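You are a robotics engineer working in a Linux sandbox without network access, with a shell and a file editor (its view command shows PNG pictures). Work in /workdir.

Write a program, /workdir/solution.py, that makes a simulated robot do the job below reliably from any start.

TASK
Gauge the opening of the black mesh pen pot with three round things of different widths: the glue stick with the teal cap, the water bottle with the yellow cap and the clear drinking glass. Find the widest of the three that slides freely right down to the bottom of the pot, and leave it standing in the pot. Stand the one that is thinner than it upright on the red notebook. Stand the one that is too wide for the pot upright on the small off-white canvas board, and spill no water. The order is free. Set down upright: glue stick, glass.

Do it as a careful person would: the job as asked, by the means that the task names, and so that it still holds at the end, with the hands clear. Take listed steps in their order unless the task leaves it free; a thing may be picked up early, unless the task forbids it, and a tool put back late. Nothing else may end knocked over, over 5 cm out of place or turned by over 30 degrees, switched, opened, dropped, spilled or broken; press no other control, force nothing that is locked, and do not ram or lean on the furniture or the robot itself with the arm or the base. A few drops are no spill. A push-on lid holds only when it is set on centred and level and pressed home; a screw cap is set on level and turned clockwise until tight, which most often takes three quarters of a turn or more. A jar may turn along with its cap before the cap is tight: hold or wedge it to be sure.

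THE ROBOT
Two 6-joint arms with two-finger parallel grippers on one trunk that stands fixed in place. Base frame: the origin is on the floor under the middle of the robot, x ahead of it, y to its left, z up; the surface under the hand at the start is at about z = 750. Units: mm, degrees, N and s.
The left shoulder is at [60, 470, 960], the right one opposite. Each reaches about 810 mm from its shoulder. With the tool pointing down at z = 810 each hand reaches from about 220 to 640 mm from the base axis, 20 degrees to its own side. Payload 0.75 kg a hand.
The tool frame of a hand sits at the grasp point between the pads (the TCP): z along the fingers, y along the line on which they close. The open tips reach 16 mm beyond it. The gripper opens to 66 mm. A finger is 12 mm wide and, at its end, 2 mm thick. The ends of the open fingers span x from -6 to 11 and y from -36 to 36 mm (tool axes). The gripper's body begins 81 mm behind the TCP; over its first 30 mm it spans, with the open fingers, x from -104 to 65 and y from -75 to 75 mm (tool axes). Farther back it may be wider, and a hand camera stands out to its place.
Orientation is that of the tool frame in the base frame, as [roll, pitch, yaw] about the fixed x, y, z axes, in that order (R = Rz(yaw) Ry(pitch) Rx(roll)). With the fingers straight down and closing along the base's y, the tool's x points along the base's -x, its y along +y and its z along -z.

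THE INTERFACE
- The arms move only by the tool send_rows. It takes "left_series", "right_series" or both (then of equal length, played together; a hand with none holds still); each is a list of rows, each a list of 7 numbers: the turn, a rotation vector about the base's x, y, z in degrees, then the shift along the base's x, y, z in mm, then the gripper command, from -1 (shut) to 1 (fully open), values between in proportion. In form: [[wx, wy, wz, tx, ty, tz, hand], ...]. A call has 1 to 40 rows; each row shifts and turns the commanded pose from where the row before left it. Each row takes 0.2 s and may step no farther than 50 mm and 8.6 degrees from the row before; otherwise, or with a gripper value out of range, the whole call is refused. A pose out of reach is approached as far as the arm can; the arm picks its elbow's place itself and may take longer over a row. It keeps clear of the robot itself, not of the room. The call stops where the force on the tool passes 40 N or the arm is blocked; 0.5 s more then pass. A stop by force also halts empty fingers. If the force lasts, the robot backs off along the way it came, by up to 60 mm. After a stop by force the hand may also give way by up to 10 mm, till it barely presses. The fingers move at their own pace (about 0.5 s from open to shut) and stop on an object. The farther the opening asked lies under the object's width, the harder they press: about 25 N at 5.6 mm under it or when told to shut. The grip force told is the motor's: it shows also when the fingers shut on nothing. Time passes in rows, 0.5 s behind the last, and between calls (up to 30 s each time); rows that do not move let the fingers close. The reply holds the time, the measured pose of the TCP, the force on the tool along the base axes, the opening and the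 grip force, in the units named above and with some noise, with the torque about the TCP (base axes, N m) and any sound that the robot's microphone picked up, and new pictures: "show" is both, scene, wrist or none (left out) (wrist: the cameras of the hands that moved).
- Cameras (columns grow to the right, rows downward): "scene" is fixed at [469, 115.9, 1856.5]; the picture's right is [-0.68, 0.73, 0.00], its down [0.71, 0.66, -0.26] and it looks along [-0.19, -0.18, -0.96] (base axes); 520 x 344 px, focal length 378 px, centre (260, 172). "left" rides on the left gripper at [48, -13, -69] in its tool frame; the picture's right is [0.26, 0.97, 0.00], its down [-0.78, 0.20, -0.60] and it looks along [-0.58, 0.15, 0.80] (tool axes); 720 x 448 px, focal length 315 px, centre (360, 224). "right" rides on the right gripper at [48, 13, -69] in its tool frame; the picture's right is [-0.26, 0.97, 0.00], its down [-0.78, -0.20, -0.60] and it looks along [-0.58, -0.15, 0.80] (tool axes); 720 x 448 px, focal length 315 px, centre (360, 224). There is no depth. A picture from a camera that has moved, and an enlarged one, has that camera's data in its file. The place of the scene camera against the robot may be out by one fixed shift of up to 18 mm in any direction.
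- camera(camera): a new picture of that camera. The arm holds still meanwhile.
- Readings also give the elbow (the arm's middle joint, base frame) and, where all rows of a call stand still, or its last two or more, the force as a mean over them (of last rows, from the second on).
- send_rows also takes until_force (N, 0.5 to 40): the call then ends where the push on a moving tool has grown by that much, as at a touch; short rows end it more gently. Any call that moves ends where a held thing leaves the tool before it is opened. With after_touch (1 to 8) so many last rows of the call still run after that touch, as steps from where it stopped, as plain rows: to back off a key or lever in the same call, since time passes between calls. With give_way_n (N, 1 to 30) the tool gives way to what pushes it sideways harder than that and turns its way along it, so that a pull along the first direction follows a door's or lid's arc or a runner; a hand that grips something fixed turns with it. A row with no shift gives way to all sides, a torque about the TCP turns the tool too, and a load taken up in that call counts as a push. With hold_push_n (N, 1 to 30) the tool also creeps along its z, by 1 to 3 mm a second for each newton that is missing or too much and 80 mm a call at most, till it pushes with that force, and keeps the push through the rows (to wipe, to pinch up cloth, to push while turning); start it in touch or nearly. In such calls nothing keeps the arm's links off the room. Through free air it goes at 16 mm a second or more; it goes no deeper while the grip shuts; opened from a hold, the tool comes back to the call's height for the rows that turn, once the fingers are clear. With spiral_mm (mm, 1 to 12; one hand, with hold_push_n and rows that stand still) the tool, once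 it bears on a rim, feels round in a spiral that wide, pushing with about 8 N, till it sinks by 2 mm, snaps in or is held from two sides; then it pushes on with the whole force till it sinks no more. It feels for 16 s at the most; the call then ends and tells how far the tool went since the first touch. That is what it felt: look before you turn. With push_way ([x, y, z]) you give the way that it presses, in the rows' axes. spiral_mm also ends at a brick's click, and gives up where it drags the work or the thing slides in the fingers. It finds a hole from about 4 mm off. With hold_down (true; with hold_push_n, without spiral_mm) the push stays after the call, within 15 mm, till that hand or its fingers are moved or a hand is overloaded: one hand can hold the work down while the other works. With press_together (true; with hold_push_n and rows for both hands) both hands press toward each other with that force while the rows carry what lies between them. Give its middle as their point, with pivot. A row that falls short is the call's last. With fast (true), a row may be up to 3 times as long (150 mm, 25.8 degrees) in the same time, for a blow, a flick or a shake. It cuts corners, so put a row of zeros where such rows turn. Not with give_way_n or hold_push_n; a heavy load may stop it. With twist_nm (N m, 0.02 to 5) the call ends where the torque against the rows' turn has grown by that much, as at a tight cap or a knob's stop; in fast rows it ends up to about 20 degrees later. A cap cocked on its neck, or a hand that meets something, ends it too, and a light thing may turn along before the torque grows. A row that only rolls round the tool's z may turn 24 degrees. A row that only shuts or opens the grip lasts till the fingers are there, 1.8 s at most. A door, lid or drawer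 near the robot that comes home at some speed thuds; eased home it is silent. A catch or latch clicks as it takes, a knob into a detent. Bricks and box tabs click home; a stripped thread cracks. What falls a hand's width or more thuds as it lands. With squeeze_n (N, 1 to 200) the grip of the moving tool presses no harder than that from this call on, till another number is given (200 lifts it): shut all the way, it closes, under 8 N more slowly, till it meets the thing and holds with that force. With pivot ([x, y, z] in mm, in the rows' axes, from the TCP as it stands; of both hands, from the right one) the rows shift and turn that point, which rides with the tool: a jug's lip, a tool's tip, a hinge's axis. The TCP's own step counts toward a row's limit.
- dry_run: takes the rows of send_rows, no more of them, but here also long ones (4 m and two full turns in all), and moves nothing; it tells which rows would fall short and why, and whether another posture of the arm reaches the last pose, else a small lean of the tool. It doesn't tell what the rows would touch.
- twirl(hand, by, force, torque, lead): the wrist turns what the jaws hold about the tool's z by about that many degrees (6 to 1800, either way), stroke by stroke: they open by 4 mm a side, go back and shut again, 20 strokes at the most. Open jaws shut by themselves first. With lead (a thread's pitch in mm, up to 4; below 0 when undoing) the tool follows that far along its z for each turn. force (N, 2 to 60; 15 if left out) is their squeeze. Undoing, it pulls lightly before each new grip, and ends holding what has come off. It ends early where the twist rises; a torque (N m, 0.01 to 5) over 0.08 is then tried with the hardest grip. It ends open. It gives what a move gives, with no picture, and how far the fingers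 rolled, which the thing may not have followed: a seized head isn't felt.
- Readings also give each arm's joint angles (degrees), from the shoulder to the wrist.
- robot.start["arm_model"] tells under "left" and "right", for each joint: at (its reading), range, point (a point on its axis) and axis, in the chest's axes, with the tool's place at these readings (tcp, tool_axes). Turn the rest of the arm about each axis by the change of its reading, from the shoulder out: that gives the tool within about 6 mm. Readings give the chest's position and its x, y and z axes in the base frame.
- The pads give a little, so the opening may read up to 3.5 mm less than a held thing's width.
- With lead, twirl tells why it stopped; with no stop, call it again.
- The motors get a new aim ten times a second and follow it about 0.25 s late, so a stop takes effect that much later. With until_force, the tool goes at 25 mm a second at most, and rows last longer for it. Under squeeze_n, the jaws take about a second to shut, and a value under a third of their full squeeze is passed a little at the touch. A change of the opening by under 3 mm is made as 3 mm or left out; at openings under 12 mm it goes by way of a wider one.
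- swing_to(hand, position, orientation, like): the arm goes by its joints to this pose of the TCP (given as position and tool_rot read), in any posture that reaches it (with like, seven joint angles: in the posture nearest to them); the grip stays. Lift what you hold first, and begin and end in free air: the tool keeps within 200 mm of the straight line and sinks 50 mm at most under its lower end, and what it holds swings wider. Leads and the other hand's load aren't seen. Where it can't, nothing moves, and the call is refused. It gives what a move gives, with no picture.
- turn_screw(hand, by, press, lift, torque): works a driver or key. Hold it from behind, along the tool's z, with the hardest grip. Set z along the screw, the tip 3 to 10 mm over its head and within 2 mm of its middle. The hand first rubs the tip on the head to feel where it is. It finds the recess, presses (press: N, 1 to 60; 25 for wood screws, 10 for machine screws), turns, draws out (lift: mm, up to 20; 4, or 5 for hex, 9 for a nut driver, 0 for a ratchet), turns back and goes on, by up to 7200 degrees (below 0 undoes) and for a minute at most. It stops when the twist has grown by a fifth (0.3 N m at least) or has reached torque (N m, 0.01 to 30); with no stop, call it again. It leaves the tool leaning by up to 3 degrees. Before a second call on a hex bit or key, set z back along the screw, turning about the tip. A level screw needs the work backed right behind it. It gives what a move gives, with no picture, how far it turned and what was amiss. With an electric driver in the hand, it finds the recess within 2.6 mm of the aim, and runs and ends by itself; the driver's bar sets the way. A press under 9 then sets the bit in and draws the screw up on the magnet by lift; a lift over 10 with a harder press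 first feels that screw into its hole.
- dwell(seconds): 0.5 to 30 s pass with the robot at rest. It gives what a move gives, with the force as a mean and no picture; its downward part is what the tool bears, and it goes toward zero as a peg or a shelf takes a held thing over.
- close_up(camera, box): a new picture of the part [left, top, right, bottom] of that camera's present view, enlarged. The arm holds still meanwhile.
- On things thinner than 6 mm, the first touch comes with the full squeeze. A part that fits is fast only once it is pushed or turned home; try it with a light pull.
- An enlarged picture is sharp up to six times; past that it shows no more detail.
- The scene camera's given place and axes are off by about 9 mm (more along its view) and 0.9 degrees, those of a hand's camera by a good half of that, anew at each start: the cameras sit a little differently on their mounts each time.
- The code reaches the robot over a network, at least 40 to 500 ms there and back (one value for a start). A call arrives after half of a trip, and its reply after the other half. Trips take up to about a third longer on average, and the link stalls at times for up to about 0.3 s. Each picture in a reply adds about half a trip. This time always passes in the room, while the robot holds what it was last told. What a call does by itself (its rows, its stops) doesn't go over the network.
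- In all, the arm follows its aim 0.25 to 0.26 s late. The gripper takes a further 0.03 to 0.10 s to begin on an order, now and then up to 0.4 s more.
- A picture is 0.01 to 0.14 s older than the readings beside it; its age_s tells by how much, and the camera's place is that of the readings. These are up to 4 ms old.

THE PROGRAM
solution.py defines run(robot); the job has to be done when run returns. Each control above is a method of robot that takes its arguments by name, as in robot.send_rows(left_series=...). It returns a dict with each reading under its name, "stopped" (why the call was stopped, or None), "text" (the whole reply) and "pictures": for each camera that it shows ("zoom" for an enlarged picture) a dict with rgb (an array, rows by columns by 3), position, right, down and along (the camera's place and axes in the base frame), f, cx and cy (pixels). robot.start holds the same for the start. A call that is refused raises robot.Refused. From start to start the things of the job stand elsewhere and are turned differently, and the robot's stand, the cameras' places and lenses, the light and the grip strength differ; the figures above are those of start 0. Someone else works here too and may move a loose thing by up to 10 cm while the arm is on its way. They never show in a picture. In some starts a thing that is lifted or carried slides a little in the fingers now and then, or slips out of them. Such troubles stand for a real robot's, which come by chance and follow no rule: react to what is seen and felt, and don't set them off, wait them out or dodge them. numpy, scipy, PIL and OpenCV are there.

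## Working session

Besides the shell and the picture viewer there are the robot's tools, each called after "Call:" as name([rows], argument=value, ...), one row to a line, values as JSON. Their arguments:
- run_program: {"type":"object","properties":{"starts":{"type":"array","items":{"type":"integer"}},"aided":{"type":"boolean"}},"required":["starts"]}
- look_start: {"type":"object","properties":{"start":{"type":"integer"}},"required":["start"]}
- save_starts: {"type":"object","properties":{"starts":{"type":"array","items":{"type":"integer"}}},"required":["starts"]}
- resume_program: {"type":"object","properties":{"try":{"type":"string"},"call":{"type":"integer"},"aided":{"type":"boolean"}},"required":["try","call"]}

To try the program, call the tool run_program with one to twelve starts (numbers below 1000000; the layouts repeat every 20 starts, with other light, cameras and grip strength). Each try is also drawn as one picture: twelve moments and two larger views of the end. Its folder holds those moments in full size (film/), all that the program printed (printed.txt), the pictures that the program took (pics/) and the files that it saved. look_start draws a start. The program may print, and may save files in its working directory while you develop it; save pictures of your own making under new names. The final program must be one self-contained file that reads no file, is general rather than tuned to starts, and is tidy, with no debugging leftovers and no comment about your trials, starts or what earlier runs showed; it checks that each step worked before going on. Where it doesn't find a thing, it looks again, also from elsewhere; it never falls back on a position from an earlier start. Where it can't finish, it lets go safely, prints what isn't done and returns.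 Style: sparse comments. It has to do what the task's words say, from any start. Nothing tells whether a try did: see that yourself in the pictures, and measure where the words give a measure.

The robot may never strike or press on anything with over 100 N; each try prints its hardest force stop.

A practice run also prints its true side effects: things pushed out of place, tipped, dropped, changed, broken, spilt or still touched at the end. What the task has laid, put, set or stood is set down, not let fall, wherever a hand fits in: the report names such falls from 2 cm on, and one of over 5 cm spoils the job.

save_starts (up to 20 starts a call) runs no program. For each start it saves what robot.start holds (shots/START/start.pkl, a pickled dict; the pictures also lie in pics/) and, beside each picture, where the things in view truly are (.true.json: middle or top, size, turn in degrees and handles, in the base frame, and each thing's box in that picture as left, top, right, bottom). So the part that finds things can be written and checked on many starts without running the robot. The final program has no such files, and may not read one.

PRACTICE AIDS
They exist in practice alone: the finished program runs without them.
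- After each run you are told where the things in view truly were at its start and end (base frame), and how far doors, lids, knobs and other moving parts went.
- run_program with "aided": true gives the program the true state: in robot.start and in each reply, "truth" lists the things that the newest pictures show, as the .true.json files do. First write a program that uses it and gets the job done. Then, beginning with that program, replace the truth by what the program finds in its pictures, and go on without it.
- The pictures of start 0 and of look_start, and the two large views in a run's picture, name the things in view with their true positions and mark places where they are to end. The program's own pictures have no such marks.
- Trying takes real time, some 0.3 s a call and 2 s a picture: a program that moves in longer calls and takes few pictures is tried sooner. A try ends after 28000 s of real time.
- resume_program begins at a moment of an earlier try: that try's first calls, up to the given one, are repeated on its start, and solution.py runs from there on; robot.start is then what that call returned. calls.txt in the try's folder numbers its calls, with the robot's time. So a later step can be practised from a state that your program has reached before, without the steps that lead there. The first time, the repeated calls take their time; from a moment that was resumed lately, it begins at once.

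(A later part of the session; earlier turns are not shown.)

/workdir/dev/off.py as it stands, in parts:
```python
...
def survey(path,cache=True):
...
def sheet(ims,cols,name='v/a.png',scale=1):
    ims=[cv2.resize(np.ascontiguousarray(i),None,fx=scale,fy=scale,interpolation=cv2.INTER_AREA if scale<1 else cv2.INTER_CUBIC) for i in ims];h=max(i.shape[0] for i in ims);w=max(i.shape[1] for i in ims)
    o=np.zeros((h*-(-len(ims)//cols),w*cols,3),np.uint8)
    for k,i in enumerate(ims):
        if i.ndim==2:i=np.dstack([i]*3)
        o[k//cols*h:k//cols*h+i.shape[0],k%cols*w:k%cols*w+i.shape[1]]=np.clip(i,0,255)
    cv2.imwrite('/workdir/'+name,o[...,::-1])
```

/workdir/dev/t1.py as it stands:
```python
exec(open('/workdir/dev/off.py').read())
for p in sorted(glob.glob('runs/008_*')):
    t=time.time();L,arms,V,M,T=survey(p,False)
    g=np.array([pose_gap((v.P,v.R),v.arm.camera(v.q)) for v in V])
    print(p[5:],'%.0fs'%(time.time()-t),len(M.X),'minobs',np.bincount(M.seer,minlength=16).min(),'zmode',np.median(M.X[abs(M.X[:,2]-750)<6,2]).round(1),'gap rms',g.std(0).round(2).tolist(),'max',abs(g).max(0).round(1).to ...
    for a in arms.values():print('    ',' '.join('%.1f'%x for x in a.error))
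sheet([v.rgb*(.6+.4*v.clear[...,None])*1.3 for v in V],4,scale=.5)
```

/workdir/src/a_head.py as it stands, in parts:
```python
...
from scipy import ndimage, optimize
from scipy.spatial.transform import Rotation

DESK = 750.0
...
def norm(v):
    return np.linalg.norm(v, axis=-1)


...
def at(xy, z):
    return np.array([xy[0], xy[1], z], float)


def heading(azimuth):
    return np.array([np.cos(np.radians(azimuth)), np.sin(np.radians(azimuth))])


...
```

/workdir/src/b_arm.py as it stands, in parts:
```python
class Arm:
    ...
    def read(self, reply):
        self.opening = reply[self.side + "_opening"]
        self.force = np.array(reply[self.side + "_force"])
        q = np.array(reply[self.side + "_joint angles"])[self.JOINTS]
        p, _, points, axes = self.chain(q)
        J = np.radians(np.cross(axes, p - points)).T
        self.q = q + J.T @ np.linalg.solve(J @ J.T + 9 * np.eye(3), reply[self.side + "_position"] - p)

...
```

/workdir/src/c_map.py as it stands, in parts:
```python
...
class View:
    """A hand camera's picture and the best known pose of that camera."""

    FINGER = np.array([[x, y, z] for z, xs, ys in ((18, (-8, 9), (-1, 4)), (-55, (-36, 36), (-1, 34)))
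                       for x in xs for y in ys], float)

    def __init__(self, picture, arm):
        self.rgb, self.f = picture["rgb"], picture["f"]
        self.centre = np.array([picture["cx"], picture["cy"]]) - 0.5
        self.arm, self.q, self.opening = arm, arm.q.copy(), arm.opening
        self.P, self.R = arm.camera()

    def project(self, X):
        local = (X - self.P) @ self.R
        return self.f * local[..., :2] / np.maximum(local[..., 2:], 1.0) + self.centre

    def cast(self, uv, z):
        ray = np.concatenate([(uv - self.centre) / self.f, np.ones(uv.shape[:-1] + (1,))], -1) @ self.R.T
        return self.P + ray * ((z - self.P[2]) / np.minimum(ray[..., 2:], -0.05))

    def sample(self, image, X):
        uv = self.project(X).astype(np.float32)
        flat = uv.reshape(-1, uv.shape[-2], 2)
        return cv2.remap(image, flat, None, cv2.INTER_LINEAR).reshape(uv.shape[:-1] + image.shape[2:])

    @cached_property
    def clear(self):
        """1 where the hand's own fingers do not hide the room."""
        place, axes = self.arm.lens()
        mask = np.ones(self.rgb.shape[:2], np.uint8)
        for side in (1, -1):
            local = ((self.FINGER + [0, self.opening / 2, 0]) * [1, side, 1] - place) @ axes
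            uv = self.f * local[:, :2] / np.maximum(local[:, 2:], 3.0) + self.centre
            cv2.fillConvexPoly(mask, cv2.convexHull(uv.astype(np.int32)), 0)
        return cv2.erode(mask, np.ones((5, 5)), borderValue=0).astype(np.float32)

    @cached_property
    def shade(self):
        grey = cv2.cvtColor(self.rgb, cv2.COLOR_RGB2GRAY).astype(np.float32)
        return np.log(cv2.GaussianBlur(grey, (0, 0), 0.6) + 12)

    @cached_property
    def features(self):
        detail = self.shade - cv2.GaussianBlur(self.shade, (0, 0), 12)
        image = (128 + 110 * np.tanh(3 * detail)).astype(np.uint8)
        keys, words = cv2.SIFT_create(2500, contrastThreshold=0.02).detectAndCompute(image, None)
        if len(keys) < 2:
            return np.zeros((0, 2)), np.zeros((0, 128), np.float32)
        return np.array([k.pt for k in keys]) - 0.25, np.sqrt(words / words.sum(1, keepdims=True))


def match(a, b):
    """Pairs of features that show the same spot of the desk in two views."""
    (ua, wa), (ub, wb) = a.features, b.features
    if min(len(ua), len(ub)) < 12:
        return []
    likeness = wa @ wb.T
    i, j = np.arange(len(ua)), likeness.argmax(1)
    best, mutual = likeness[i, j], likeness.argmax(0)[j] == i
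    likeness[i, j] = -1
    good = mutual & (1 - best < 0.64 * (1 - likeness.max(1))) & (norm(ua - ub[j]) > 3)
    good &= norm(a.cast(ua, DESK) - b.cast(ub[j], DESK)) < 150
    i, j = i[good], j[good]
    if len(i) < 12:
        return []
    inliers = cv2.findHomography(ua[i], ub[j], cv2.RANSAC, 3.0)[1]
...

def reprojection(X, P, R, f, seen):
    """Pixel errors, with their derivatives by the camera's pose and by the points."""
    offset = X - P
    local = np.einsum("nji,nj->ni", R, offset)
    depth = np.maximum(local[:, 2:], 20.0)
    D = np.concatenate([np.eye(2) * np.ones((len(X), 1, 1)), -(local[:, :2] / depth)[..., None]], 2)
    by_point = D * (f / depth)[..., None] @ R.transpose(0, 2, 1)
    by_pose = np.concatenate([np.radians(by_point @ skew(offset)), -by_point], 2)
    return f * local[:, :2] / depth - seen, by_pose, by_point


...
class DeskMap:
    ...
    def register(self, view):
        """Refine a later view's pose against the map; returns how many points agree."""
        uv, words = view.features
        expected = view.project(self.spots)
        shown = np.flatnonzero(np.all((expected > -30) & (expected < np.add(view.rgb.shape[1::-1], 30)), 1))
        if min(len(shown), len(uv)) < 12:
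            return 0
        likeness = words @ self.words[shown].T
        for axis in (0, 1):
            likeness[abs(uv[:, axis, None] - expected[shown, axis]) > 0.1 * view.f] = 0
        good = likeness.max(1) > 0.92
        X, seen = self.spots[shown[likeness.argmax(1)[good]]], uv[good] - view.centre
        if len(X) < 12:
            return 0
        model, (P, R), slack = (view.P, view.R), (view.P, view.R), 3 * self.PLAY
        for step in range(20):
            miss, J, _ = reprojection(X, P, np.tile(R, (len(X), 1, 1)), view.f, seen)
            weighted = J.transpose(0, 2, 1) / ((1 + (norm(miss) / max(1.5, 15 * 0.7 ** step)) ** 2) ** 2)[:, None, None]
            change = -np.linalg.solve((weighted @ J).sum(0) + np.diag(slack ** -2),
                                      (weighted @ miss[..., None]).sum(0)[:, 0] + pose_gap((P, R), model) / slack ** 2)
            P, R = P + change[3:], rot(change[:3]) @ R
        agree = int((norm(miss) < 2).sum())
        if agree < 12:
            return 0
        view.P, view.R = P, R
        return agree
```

View /workdir/v/a.png

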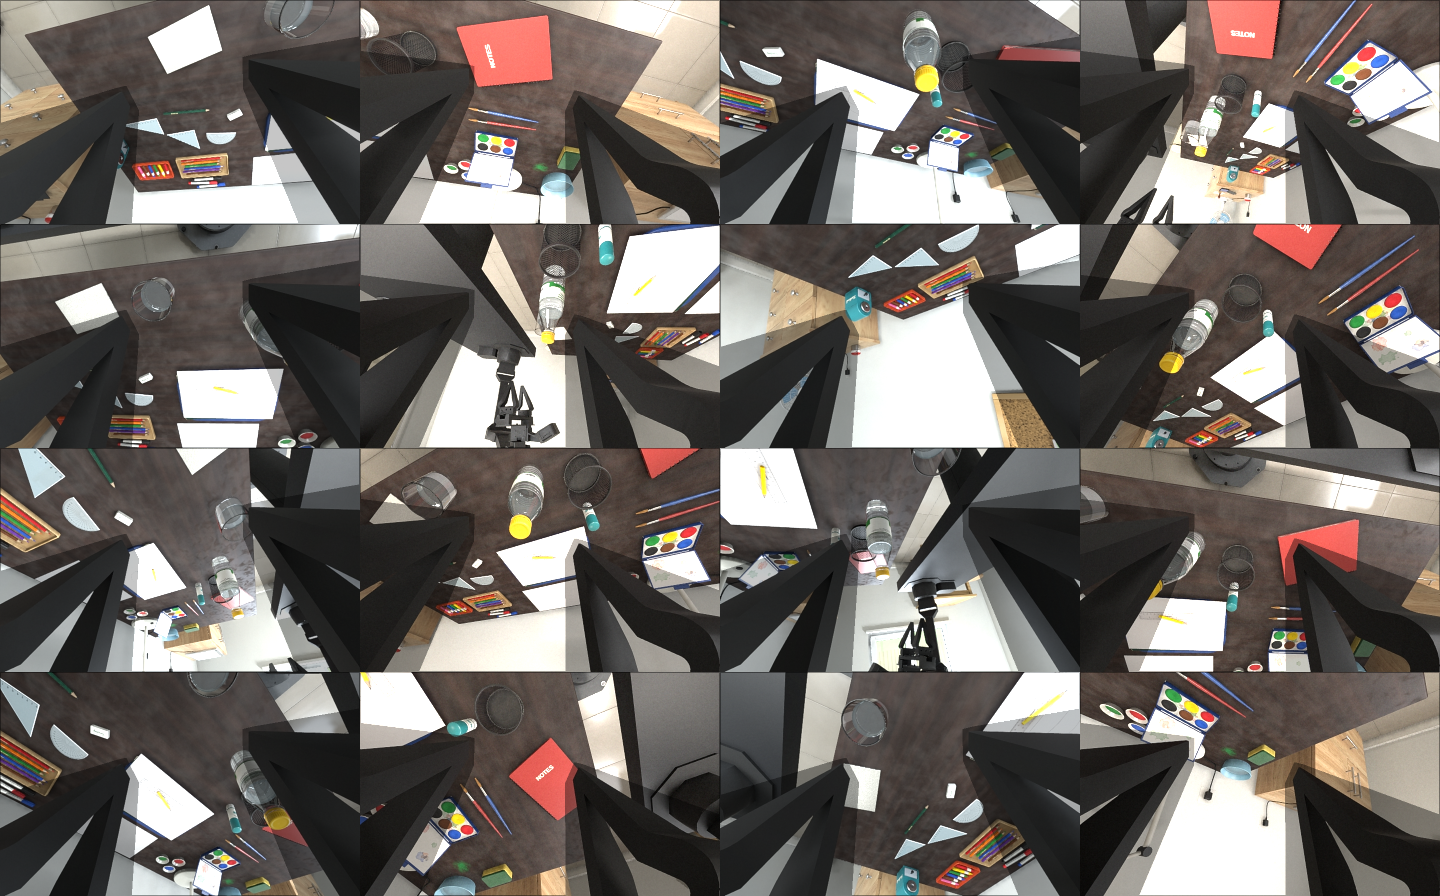

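```bash
cd /workdir; python3 - <<'E'
s=open('src/c_map.py').read()
a=s.index("    @cached_property\n    def features");b=s.index("def reprojection")
s=s[:a]+'''    @cached_property
    def features(self):
        """Pixels, descriptors and sizes of the desk's features, found in a view from straight above."""
        pitch = np.clip((self.P[2] - DESK) / 300, 0.9, 1.3)
        X = grid((150, -750), (900, 750), pitch, DESK)
        near = (norm(X - self.P) < 3 * (self.P[2] - DESK)) & ((X - self.P) @ self.R[:, 2] > 50)
        inside = self.sample(np.ones_like(self.shade), X) * near
        plan = self.sample(self.shade, X) * near
        detail = (plan - inside * blur(plan, 14) / np.maximum(blur(inside, 14), 1e-3))
        image = (128 + 110 * np.tanh(4 * detail)).astype(np.uint8)
        sift = cv2.SIFT_create(4000, contrastThreshold=0.015)
        keys = sift.detect(image, cv2.erode((inside > 0.99).astype(np.uint8), np.ones((9, 9))))
        keys = list({k.pt: cv2.KeyPoint(*k.pt, k.size, 0, k.response, k.octave) for k in keys}.values())
        if len(keys) < 12:
            return np.zeros((0, 2)), np.zeros((0, 128), np.float32), np.zeros(0)
        keys, words = sift.compute(image, keys)
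        spots = X[0, 0] + pitch * np.array([(k.pt[1] - 0.25, k.pt[0] - 0.25, 0) for k in keys])
        sizes = pitch * np.array([k.size for k in keys])
        return self.project(spots), np.sqrt(words / np.maximum(words.sum(1, keepdims=True), 1)), sizes


def match(a, b):
    """Pairs of features that show the same spot of the desk in two views."""
    (ua, wa, sa), (ub, wb, sb) = a.features, b.features
    if min(len(ua), len(ub)) < 12:
        return []
    xa, xb = a.cast(ua, DESK)[:, :2], b.cast(ub, DESK)[:, :2]
    likeness = wa @ wb.T * (distance.cdist(xa, xb) < 110)
    i, j = np.arange(len(ua)), likeness.argmax(1)
    best, mutual = likeness[i, j], likeness.argmax(0)[j] == i
    likeness[i, j] = 0
    good = mutual & (best > 0.85) & (1 - best < 0.7 * (1 - likeness.max(1)))
    good &= (abs(np.log(sa / sb[j])) < 0.4) & (norm(ua - ub[j]) > 3)
    i, j = i[good], j[good]
    if len(i) < 15:
        return []
    inliers = cv2.findHomography(xa[i], xb[j], cv2.RANSAC, 3.0)[1]
    if inliers is None or inliers.sum() < 15:
        return []
    return np.c_[i, j][inliers.ravel() > 0]


'''+s[b:]
s=s.replace("uv, words = view.features","uv, words, _ = view.features")
s=s.replace("((18, (-8, 9), (-1, 4)), (-55, (-36, 36), (-1, 34)))","((18, (-7, 8), (-1, 4)), (-55, (-26, 33), (-1, 34)))")
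s=s.replace("np.log(cv2.GaussianBlur(grey, (0, 0), 0.6) + 12)","np.log(blur(grey, 0.6) + 12)")
open('src/c_map.py','w').write(s)
s=open('src/a_head.py').read()
s=s.replace("from scipy.spatial.transform","from scipy.spatial import distance\nfrom scipy.spatial.transform")
s+='''def blur(image, sigma):
    return cv2.GaussianBlur(image, (0, 0), sigma)


def grid(low, high, pitch, z):
    x, y = np.meshgrid(np.arange(low[0], high[0], pitch), np.arange(low[1], high[1], pitch), indexing="ij")
    return np.dstack([x, y, np.full(x.shape, float(z))])


'''
open('src/a_head.py','w').write(s)
E
python3 dev/t1.py
```

```text
008_start1 11s 1064 minobs 61 zmode 750.1 gap rms [0.09, 0.07, 0.05, 0.28, 0.31, 0.32] max [0.2, 0.1, 0.1, 0.6, 0.7, 0.9]
     -1.1 -0.3 0.4 4.0 0.5 2.0 -0.3 0.0 -0.0 0.1 1.3 -0.8 -0.3 -0.1 -0.2 -1.3 0.3 -2.5
     -0.7 -0.2 0.2 1.5 1.6 -1.0 -0.1 -0.0 -0.1 -0.1 -1.3 -0.2 -0.9 0.1 -0.0 3.2 -3.0 -3.1
008_start10 10s 1269 minobs 76 zmode 750.0 gap rms [0.05, 0.08, 0.04, 0.26, 0.2, 0.42] max [0.1, 0.2, 0.1, 0.6, 0.3, 1.1]
     -0.9 0.2 -0.2 3.3 1.7 0.8 -0.1 -0.0 -0.0 0.3 -0.3 -0.1 0.3 -0.4 -0.1 1.8 0.5 1.3
     1.6 -0.2 0.1 -4.8 1.0 -2.2 0.3 0.0 0.2 -0.3 0.3 -0.0 -0.3 -0.0 -0.2 -4.4 -0.7 -1.1
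008_start14 12s 1000 minobs 42 zmode 750.0 gap rms [0.07, 0.06, 0.05, 0.2, 0.29, 0.32] max [0.1, 0.1, 0.1, 0.4, 0.6, 0.7]
     -1.0 -0.2 0.1 3.8 -0.2 1.2 -0.1 -0.0 -0.0 0.0 1.2 -0.5 -0.2 0.0 -0.1 -0.2 0.3 -0.7
     -0.9 -0.2 0.1 1.8 0.8 0.4 0.0 -0.0 -0.1 -0.0 -1.2 -0.5 -0.4 0.3 0.1 -8.2 -6.3 13.4
008_start17 16s 693 minobs 64 zmode 750.0 gap rms [0.06, 0.06, 0.07, 0.21, 0.34, 0.37] max [0.1, 0.1, 0.2, 0.4, 0.6, 0.6]
     0.4 0.2 -0.4 -0.5 0.5 1.3 -0.0 -0.1 0.2 -0.0 -0.6 -0.5 -0.1 -0.3 -0.0 -0.3 -7.4 -6.7
     0.2 0.2 -0.2 -1.4 1.1 -1.3 0.1 -0.0 0.2 0.0 0.6 0.2 0.5 0.3 -0.1 9.3 0.9 -6.6
008_start2 15s 762 minobs 43 zmode 750.1 gap rms [0.07, 0.06, 0.04, 0.26, 0.29, 0.42] max [0.1, 0.1, 0.1, 0.5, 0.6, 1.0]
     1.1 0.1 -0.3 -1.3 -2.4 0.5 -0.0 -0.0 0.1 -0.1 -0.9 -0.2 -0.3 0.4 -0.1 -1.2 0.7 5.6
     0.4 0.1 -0.3 -3.2 1.0 -4.3 0.2 -0.0 -0.0 0.1 0.9 0.5 -0.3 0.0 -0.4 1.1 5.6 7.5
008_start3 12s 1339 minobs 102 zmode 750.0 gap rms [0.1, 0.05, 0.04, 0.26, 0.25, 0.42] max [0.2, 0.1, 0.1, 0.4, 0.5, 0.9]
     -0.7 -0.1 0.2 1.9 0.9 2.0 -0.1 0.0 0.1 0.1 0.3 -0.6 -0.1 0.3 -0.2 5.8 1.4 2.3
     0.1 0.1 0.1 -0.1 0.8 -4.9 0.2 0.0 0.1 -0.1 -0.3 -0.0 0.8 -0.2 -0.4 7.1 1.6 -9.2
008_start6 16s 659 minobs 66 zmode 750.0 gap rms [0.09, 0.08, 0.06, 0.18, 0.31, 0.46] max [0.2, 0.2, 0.1, 0.4, 0.7, 0.9]
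     0.5 -0.1 0.1 -2.4 2.0 2.3 -0.0 0.0 0.0 -0.0 -0.4 -0.3 0.8 0.1 -0.2 0.5 2.7 0.3
     0.2 -0.1 0.2 0.2 1.1 0.5 0.2 0.1 0.1 0.0 0.4 0.4 0.1 0.3 0.0 1.3 2.9 2.9
008_start7 11s 1671 minobs 93 zmode 750.0 gap rms [0.03, 0.04, 0.05, 0.22, 0.38, 0.25] max [0.1, 0.1, 0.1, 0.5, 1.1, 0.6]
     -0.7 0.0 -0.1 1.8 0.9 -0.4 -0.1 -0.0 -0.0 0.0 0.6 -0.5 0.0 0.2 0.0 6.7 0.2 -8.3
     -0.4 -0.2 0.3 1.6 -0.3 -2.0 -0.0 0.0 0.1 -0.0 -0.6 0.1 -0.3 0.4 -0.2 5.6 3.0 -5.2
008_start8 11s 901 minobs 81 zmode 750.0 gap rms [0.06, 0.05, 0.05, 0.22, 0.23, 0.31] max [0.1, 0.1, 0.1, 0.5, 0.4, 0.6]
     0.7 0.0 -0.2 -0.1 -1.8 -0.8 -0.1 -0.0 0.1 -0.2 0.0 0.1 -0.1 -0.3 0.1 -2.2 -0.3 -7.3
     -0.7 -0.1 0.1 0.3 1.4 2.4 -0.0 0.0 0.1 0.2 -0.0 -0.2 0.3 0.2 0.2 -0.8 0.1 -0.7
008_start9 12s 1072 minobs 100 zmode 750.0 gap rms [0.07, 0.06, 0.03, 0.23, 0.34, 0.35] max [0.1, 0.1, 0.1, 0.5, 0.8, 0.9]
     -0.2 0.3 -0.2 1.3 0.5 -1.4 0.0 -0.0 -0.1 0.1 -0.6 0.3 -0.3 0.5 0.0 2.5 8.0 -0.4
     0.7 0.1 0.1 -2.9 0.9 -2.3 0.1 0.0 0.3 -0.1 0.6 0.1 -0.0 -0.2 -0.2 -6.3 -5.4 11.1
```

```bash
cd /workdir; sed -i 's/SPREAD = np.array(.*/SPREAD = np.array([0.8, 0.4, 0.4, 2.5, 2, 2.5] + [0.2, 0.2, 0.4] + [0.4] * 3 + [0.5] * 3 + [7.0] * 3)/' src/b_arm.py; python3 dev/t1.py >/dev/null; cat > dev/t2.py <<'E'
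exec(open('/workdir/dev/off.py').read())
ims=[]
for p in sorted(glob.glob('runs/008_*'))[:8]:
    L,arms,V,M,T=survey(p)
    for n,z in(('pen pot',848),('brush water glass',842)):
        c=T[n][:2];X=grid(c-60,c+60,.7,z)
        W=sorted(V,key=lambda v:-(v.sample(v.clear,X).mean()>.8)*1000.+norm(v.P-at(c,z)))[:4]
        for v in W:
            im=v.sample(v.rgb,X)*1.6
            for a in range(0,360,30):
                u=(60+42*heading(a))/.7;cv2.circle(im,(int(round(u[1])),int(round(u[0]))),1,(0,255,0),-1)
            ims.append(im)
sheet(ims,8)
E
python3 dev/t2.py
```

```text
Traceback (most recent call last):
  File "/workdir/dev/t2.py", line 7, in <module>
    W=sorted(V,key=lambda v:-(v.sample(v.clear,X).mean()>.8)*1000.+norm(v.P-at(c,z)))[:4]
      ~~~~~~^^^^^^^^^^^^^^^^^^^^^^^^^^^^^^^^^^^^^^^^^^^^^^^^^^^^^^^^^^^^^^^^^^^^^^^^^
  File "/workdir/dev/t2.py", line 7, in <lambda>
    W=sorted(V,key=lambda v:-(v.sample(v.clear,X).mean()>.8)*1000.+norm(v.P-at(c,z)))[:4]
                            ^^^^^^^^^^^^^^^^^^^^^^^^^^^^^^^^
TypeError: The numpy boolean negative, the `-` operator, is not supported, use the `~` operator or the logical_not function instead.
```

View /workdir/v/a.png

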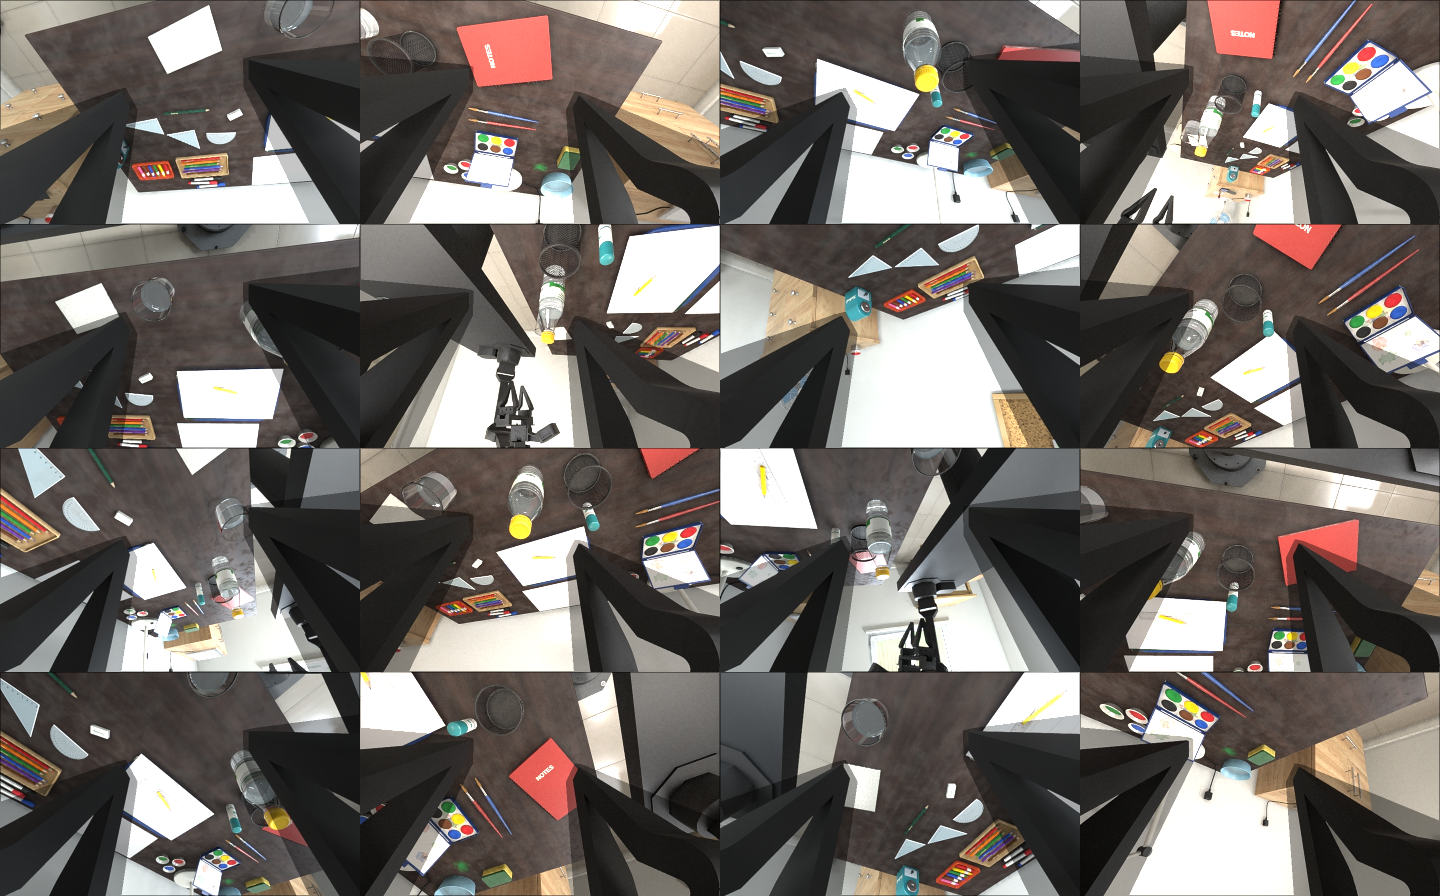

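```bash
cd /workdir; sed -i 's/-(v.sample(v.clear,X).mean()>.8)\*1000./-1000.*(v.sample(v.clear,X).mean()>.8)/' dev/t2.py; python3 dev/t2.py
```

```text
(no output)
```

View /workdir/v/a.png

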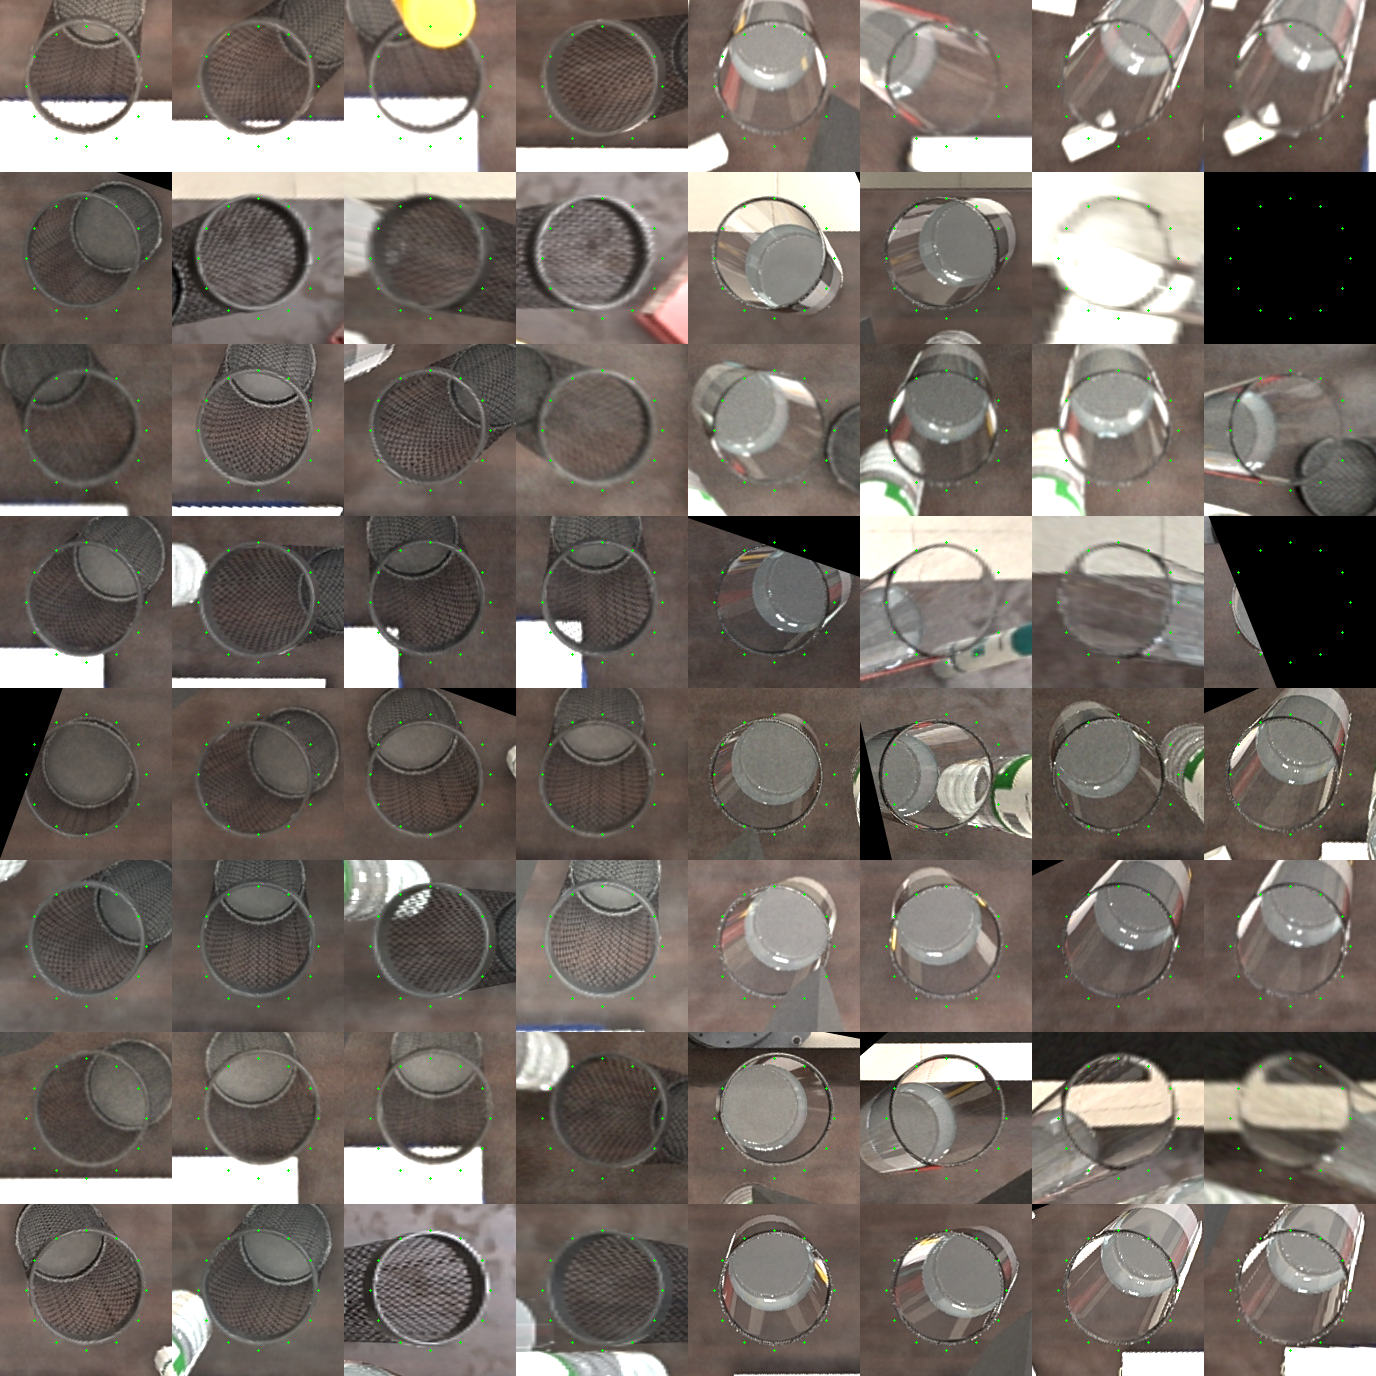

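```bash
cd /workdir; cat > dev/t3.py <<'E'
exec(open('/workdir/dev/off.py').read())
def ring_maps(view,X,radius,sig=1.3):
    dist=norm(view.P-X[X.shape[0]//2,X.shape[1]//2])
    plan=blur(view.sample(view.shade,X),sig);ok=view.sample(view.clear,X)*(norm(X-view.P)<2.2*(view.P[2]-X[0,0,2]))
    xx,yy,xy=(cv2.Sobel(plan,cv2.CV_32F,*o,ksize=3)/4 for o in((0,2),(2,0),(1,1)))
    a,b=xx-yy,2*xy;g=ok/(np.hypot(a,b)+.015);s=-np.tanh((xx+yy)/.005)
    d=grid((-45,-45),(46,46),1,0);r=norm(d);k=np.exp(-(r-radius)**2/2/.8**2);k/=k.sum();th=np.arctan2(d[...,1],d[...,0])
    F=lambda i,w:cv2.filter2D(i.astype(np.float32),-1,w.astype(np.float32),borderType=cv2.BORDER_CONSTANT)
    signed=-(F(a*g,k*np.cos(2*th))+F(b*g,k*np.sin(2*th)));uns=-(F(a*g*s,k*np.cos(2*th))+F(b*g*s,k*np.sin(2*th)))
    return signed,uns,F(ok,k)
if __name__=='__main__':
  for p in sorted(glob.glob('runs/008_*')):
    L,arms,V,M,T=survey(p)
    for n,z,pol in(('pen pot',847,1),('brush water glass',841,-1)):
        X=grid((170,-420),(680,340),1,z);S=[ring_maps(v,X,38.5) for v in V];sg,un,w=np.sum(S,0);o=p[9:]+' '+n[:3]
        for nm,sc in(('sg',pol*sg/(w+1.5)),('un',un/(w+1.5))):
            pk=np.argwhere((sc==ndimage.maximum_filter(sc,41)));pk=pk[np.argsort(-sc[tuple(pk.T)])][:3]
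            o+=' |'+nm
            for i,j in pk:
                c=X[i,j,:2];who=[k[:3] for k in T if norm(T[k][:2]-c)<15 and k!='lid']
                o+=' %s:%.2f'%(who[0] if who else '?',sc[i,j])
                if who==[n[:3]] and nm=='sg':o+=str(c-T[n][:2])+'w%.0f'%w[i,j]
        print(o)
E
time python3 dev/t3.py
```

```text
start1 pen |sg pen:0.25[-4. -2.]w10 ?:0.10 ?:0.09 |un pen:0.45 bru:0.23 wat:0.17
start1 bru |sg bru:0.19[-8. -1.]w6 pen:0.12 ?:0.09 |un pen:0.36 bru:0.30 wat:0.18
start10 pen |sg pen:0.27[-5. -3.]w5 bru:0.11 ?:0.10 |un pen:0.41 bru:0.33 wat:0.21
start10 bru |sg pen:0.20 bru:0.15[-3. -4.]w4 wat:0.09 |un bru:0.39 pen:0.33 wat:0.21
start14 pen |sg pen:0.35[-1. -2.]w10 bru:0.14 ?:0.10 |un pen:0.46 bru:0.25 wat:0.14
start14 bru |sg bru:0.20[-3. -2.]w9 pen:0.16 wat:0.09 |un pen:0.35 bru:0.35 wat:0.18
start17 pen |sg pen:0.28[-2. -2.]w8 bru:0.15 ?:0.08 |un pen:0.44 bru:0.28 ?:0.19
start17 bru |sg bru:0.19[-3. -3.]w6 pen:0.14 ?:0.08 |un bru:0.38 pen:0.34 ?:0.18
start2 pen |sg pen:0.27[ 4. -4.]w8 bru:0.11 ?:0.09 |un pen:0.42 bru:0.27 wat:0.17
start2 bru |sg bru:0.20[-1. -6.]w7 pen:0.15 wat:0.09 |un bru:0.34 pen:0.32 wat:0.20
start3 pen |sg pen:0.37[-4.  0.]w9 bru:0.13 ?:0.10 |un pen:0.45 bru:0.26 wat:0.18
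start3 bru |sg bru:0.19[-5. -1.]w6 pen:0.17 wat:0.10 |un pen:0.36 bru:0.34 wat:0.19
start6 pen |sg pen:0.26[-6.  3.]w7 wat:0.10 ?:0.09 |un pen:0.40 bru:0.29 wat:0.18
start6 bru |sg pen:0.15 wat:0.09 ?:0.08 |un bru:0.40 pen:0.34 wat:0.18
start7 pen |sg pen:0.30[-2.  1.]w8 bru:0.12 wat:0.08 |un pen:0.43 bru:0.32 ?:0.20
start7 bru |sg bru:0.28[-3.  1.]w5 pen:0.17 ?:0.08 |un bru:0.39 pen:0.33 ?:0.18
start8 pen |sg pen:0.30[ 3. -4.]w6 bru:0.21 ?:0.11 |un pen:0.43 bru:0.28 ?:0.17
start8 bru |sg bru:0.17[ 1. -4.]w6 pen:0.13 wat:0.08 |un bru:0.36 pen:0.35 wat:0.17
start9 pen |sg pen:0.26[-2. -2.]w8 bru:0.12 ?:0.09 |un pen:0.42 bru:0.27 wat:0.18
start9 bru |sg bru:0.17[-4. -3.]w5 pen:0.12 wat:0.08 |un bru:0.36 pen:0.34 wat:0.18
real	0m34.444s
user	0m32.821s
sys	0m1.605s
```

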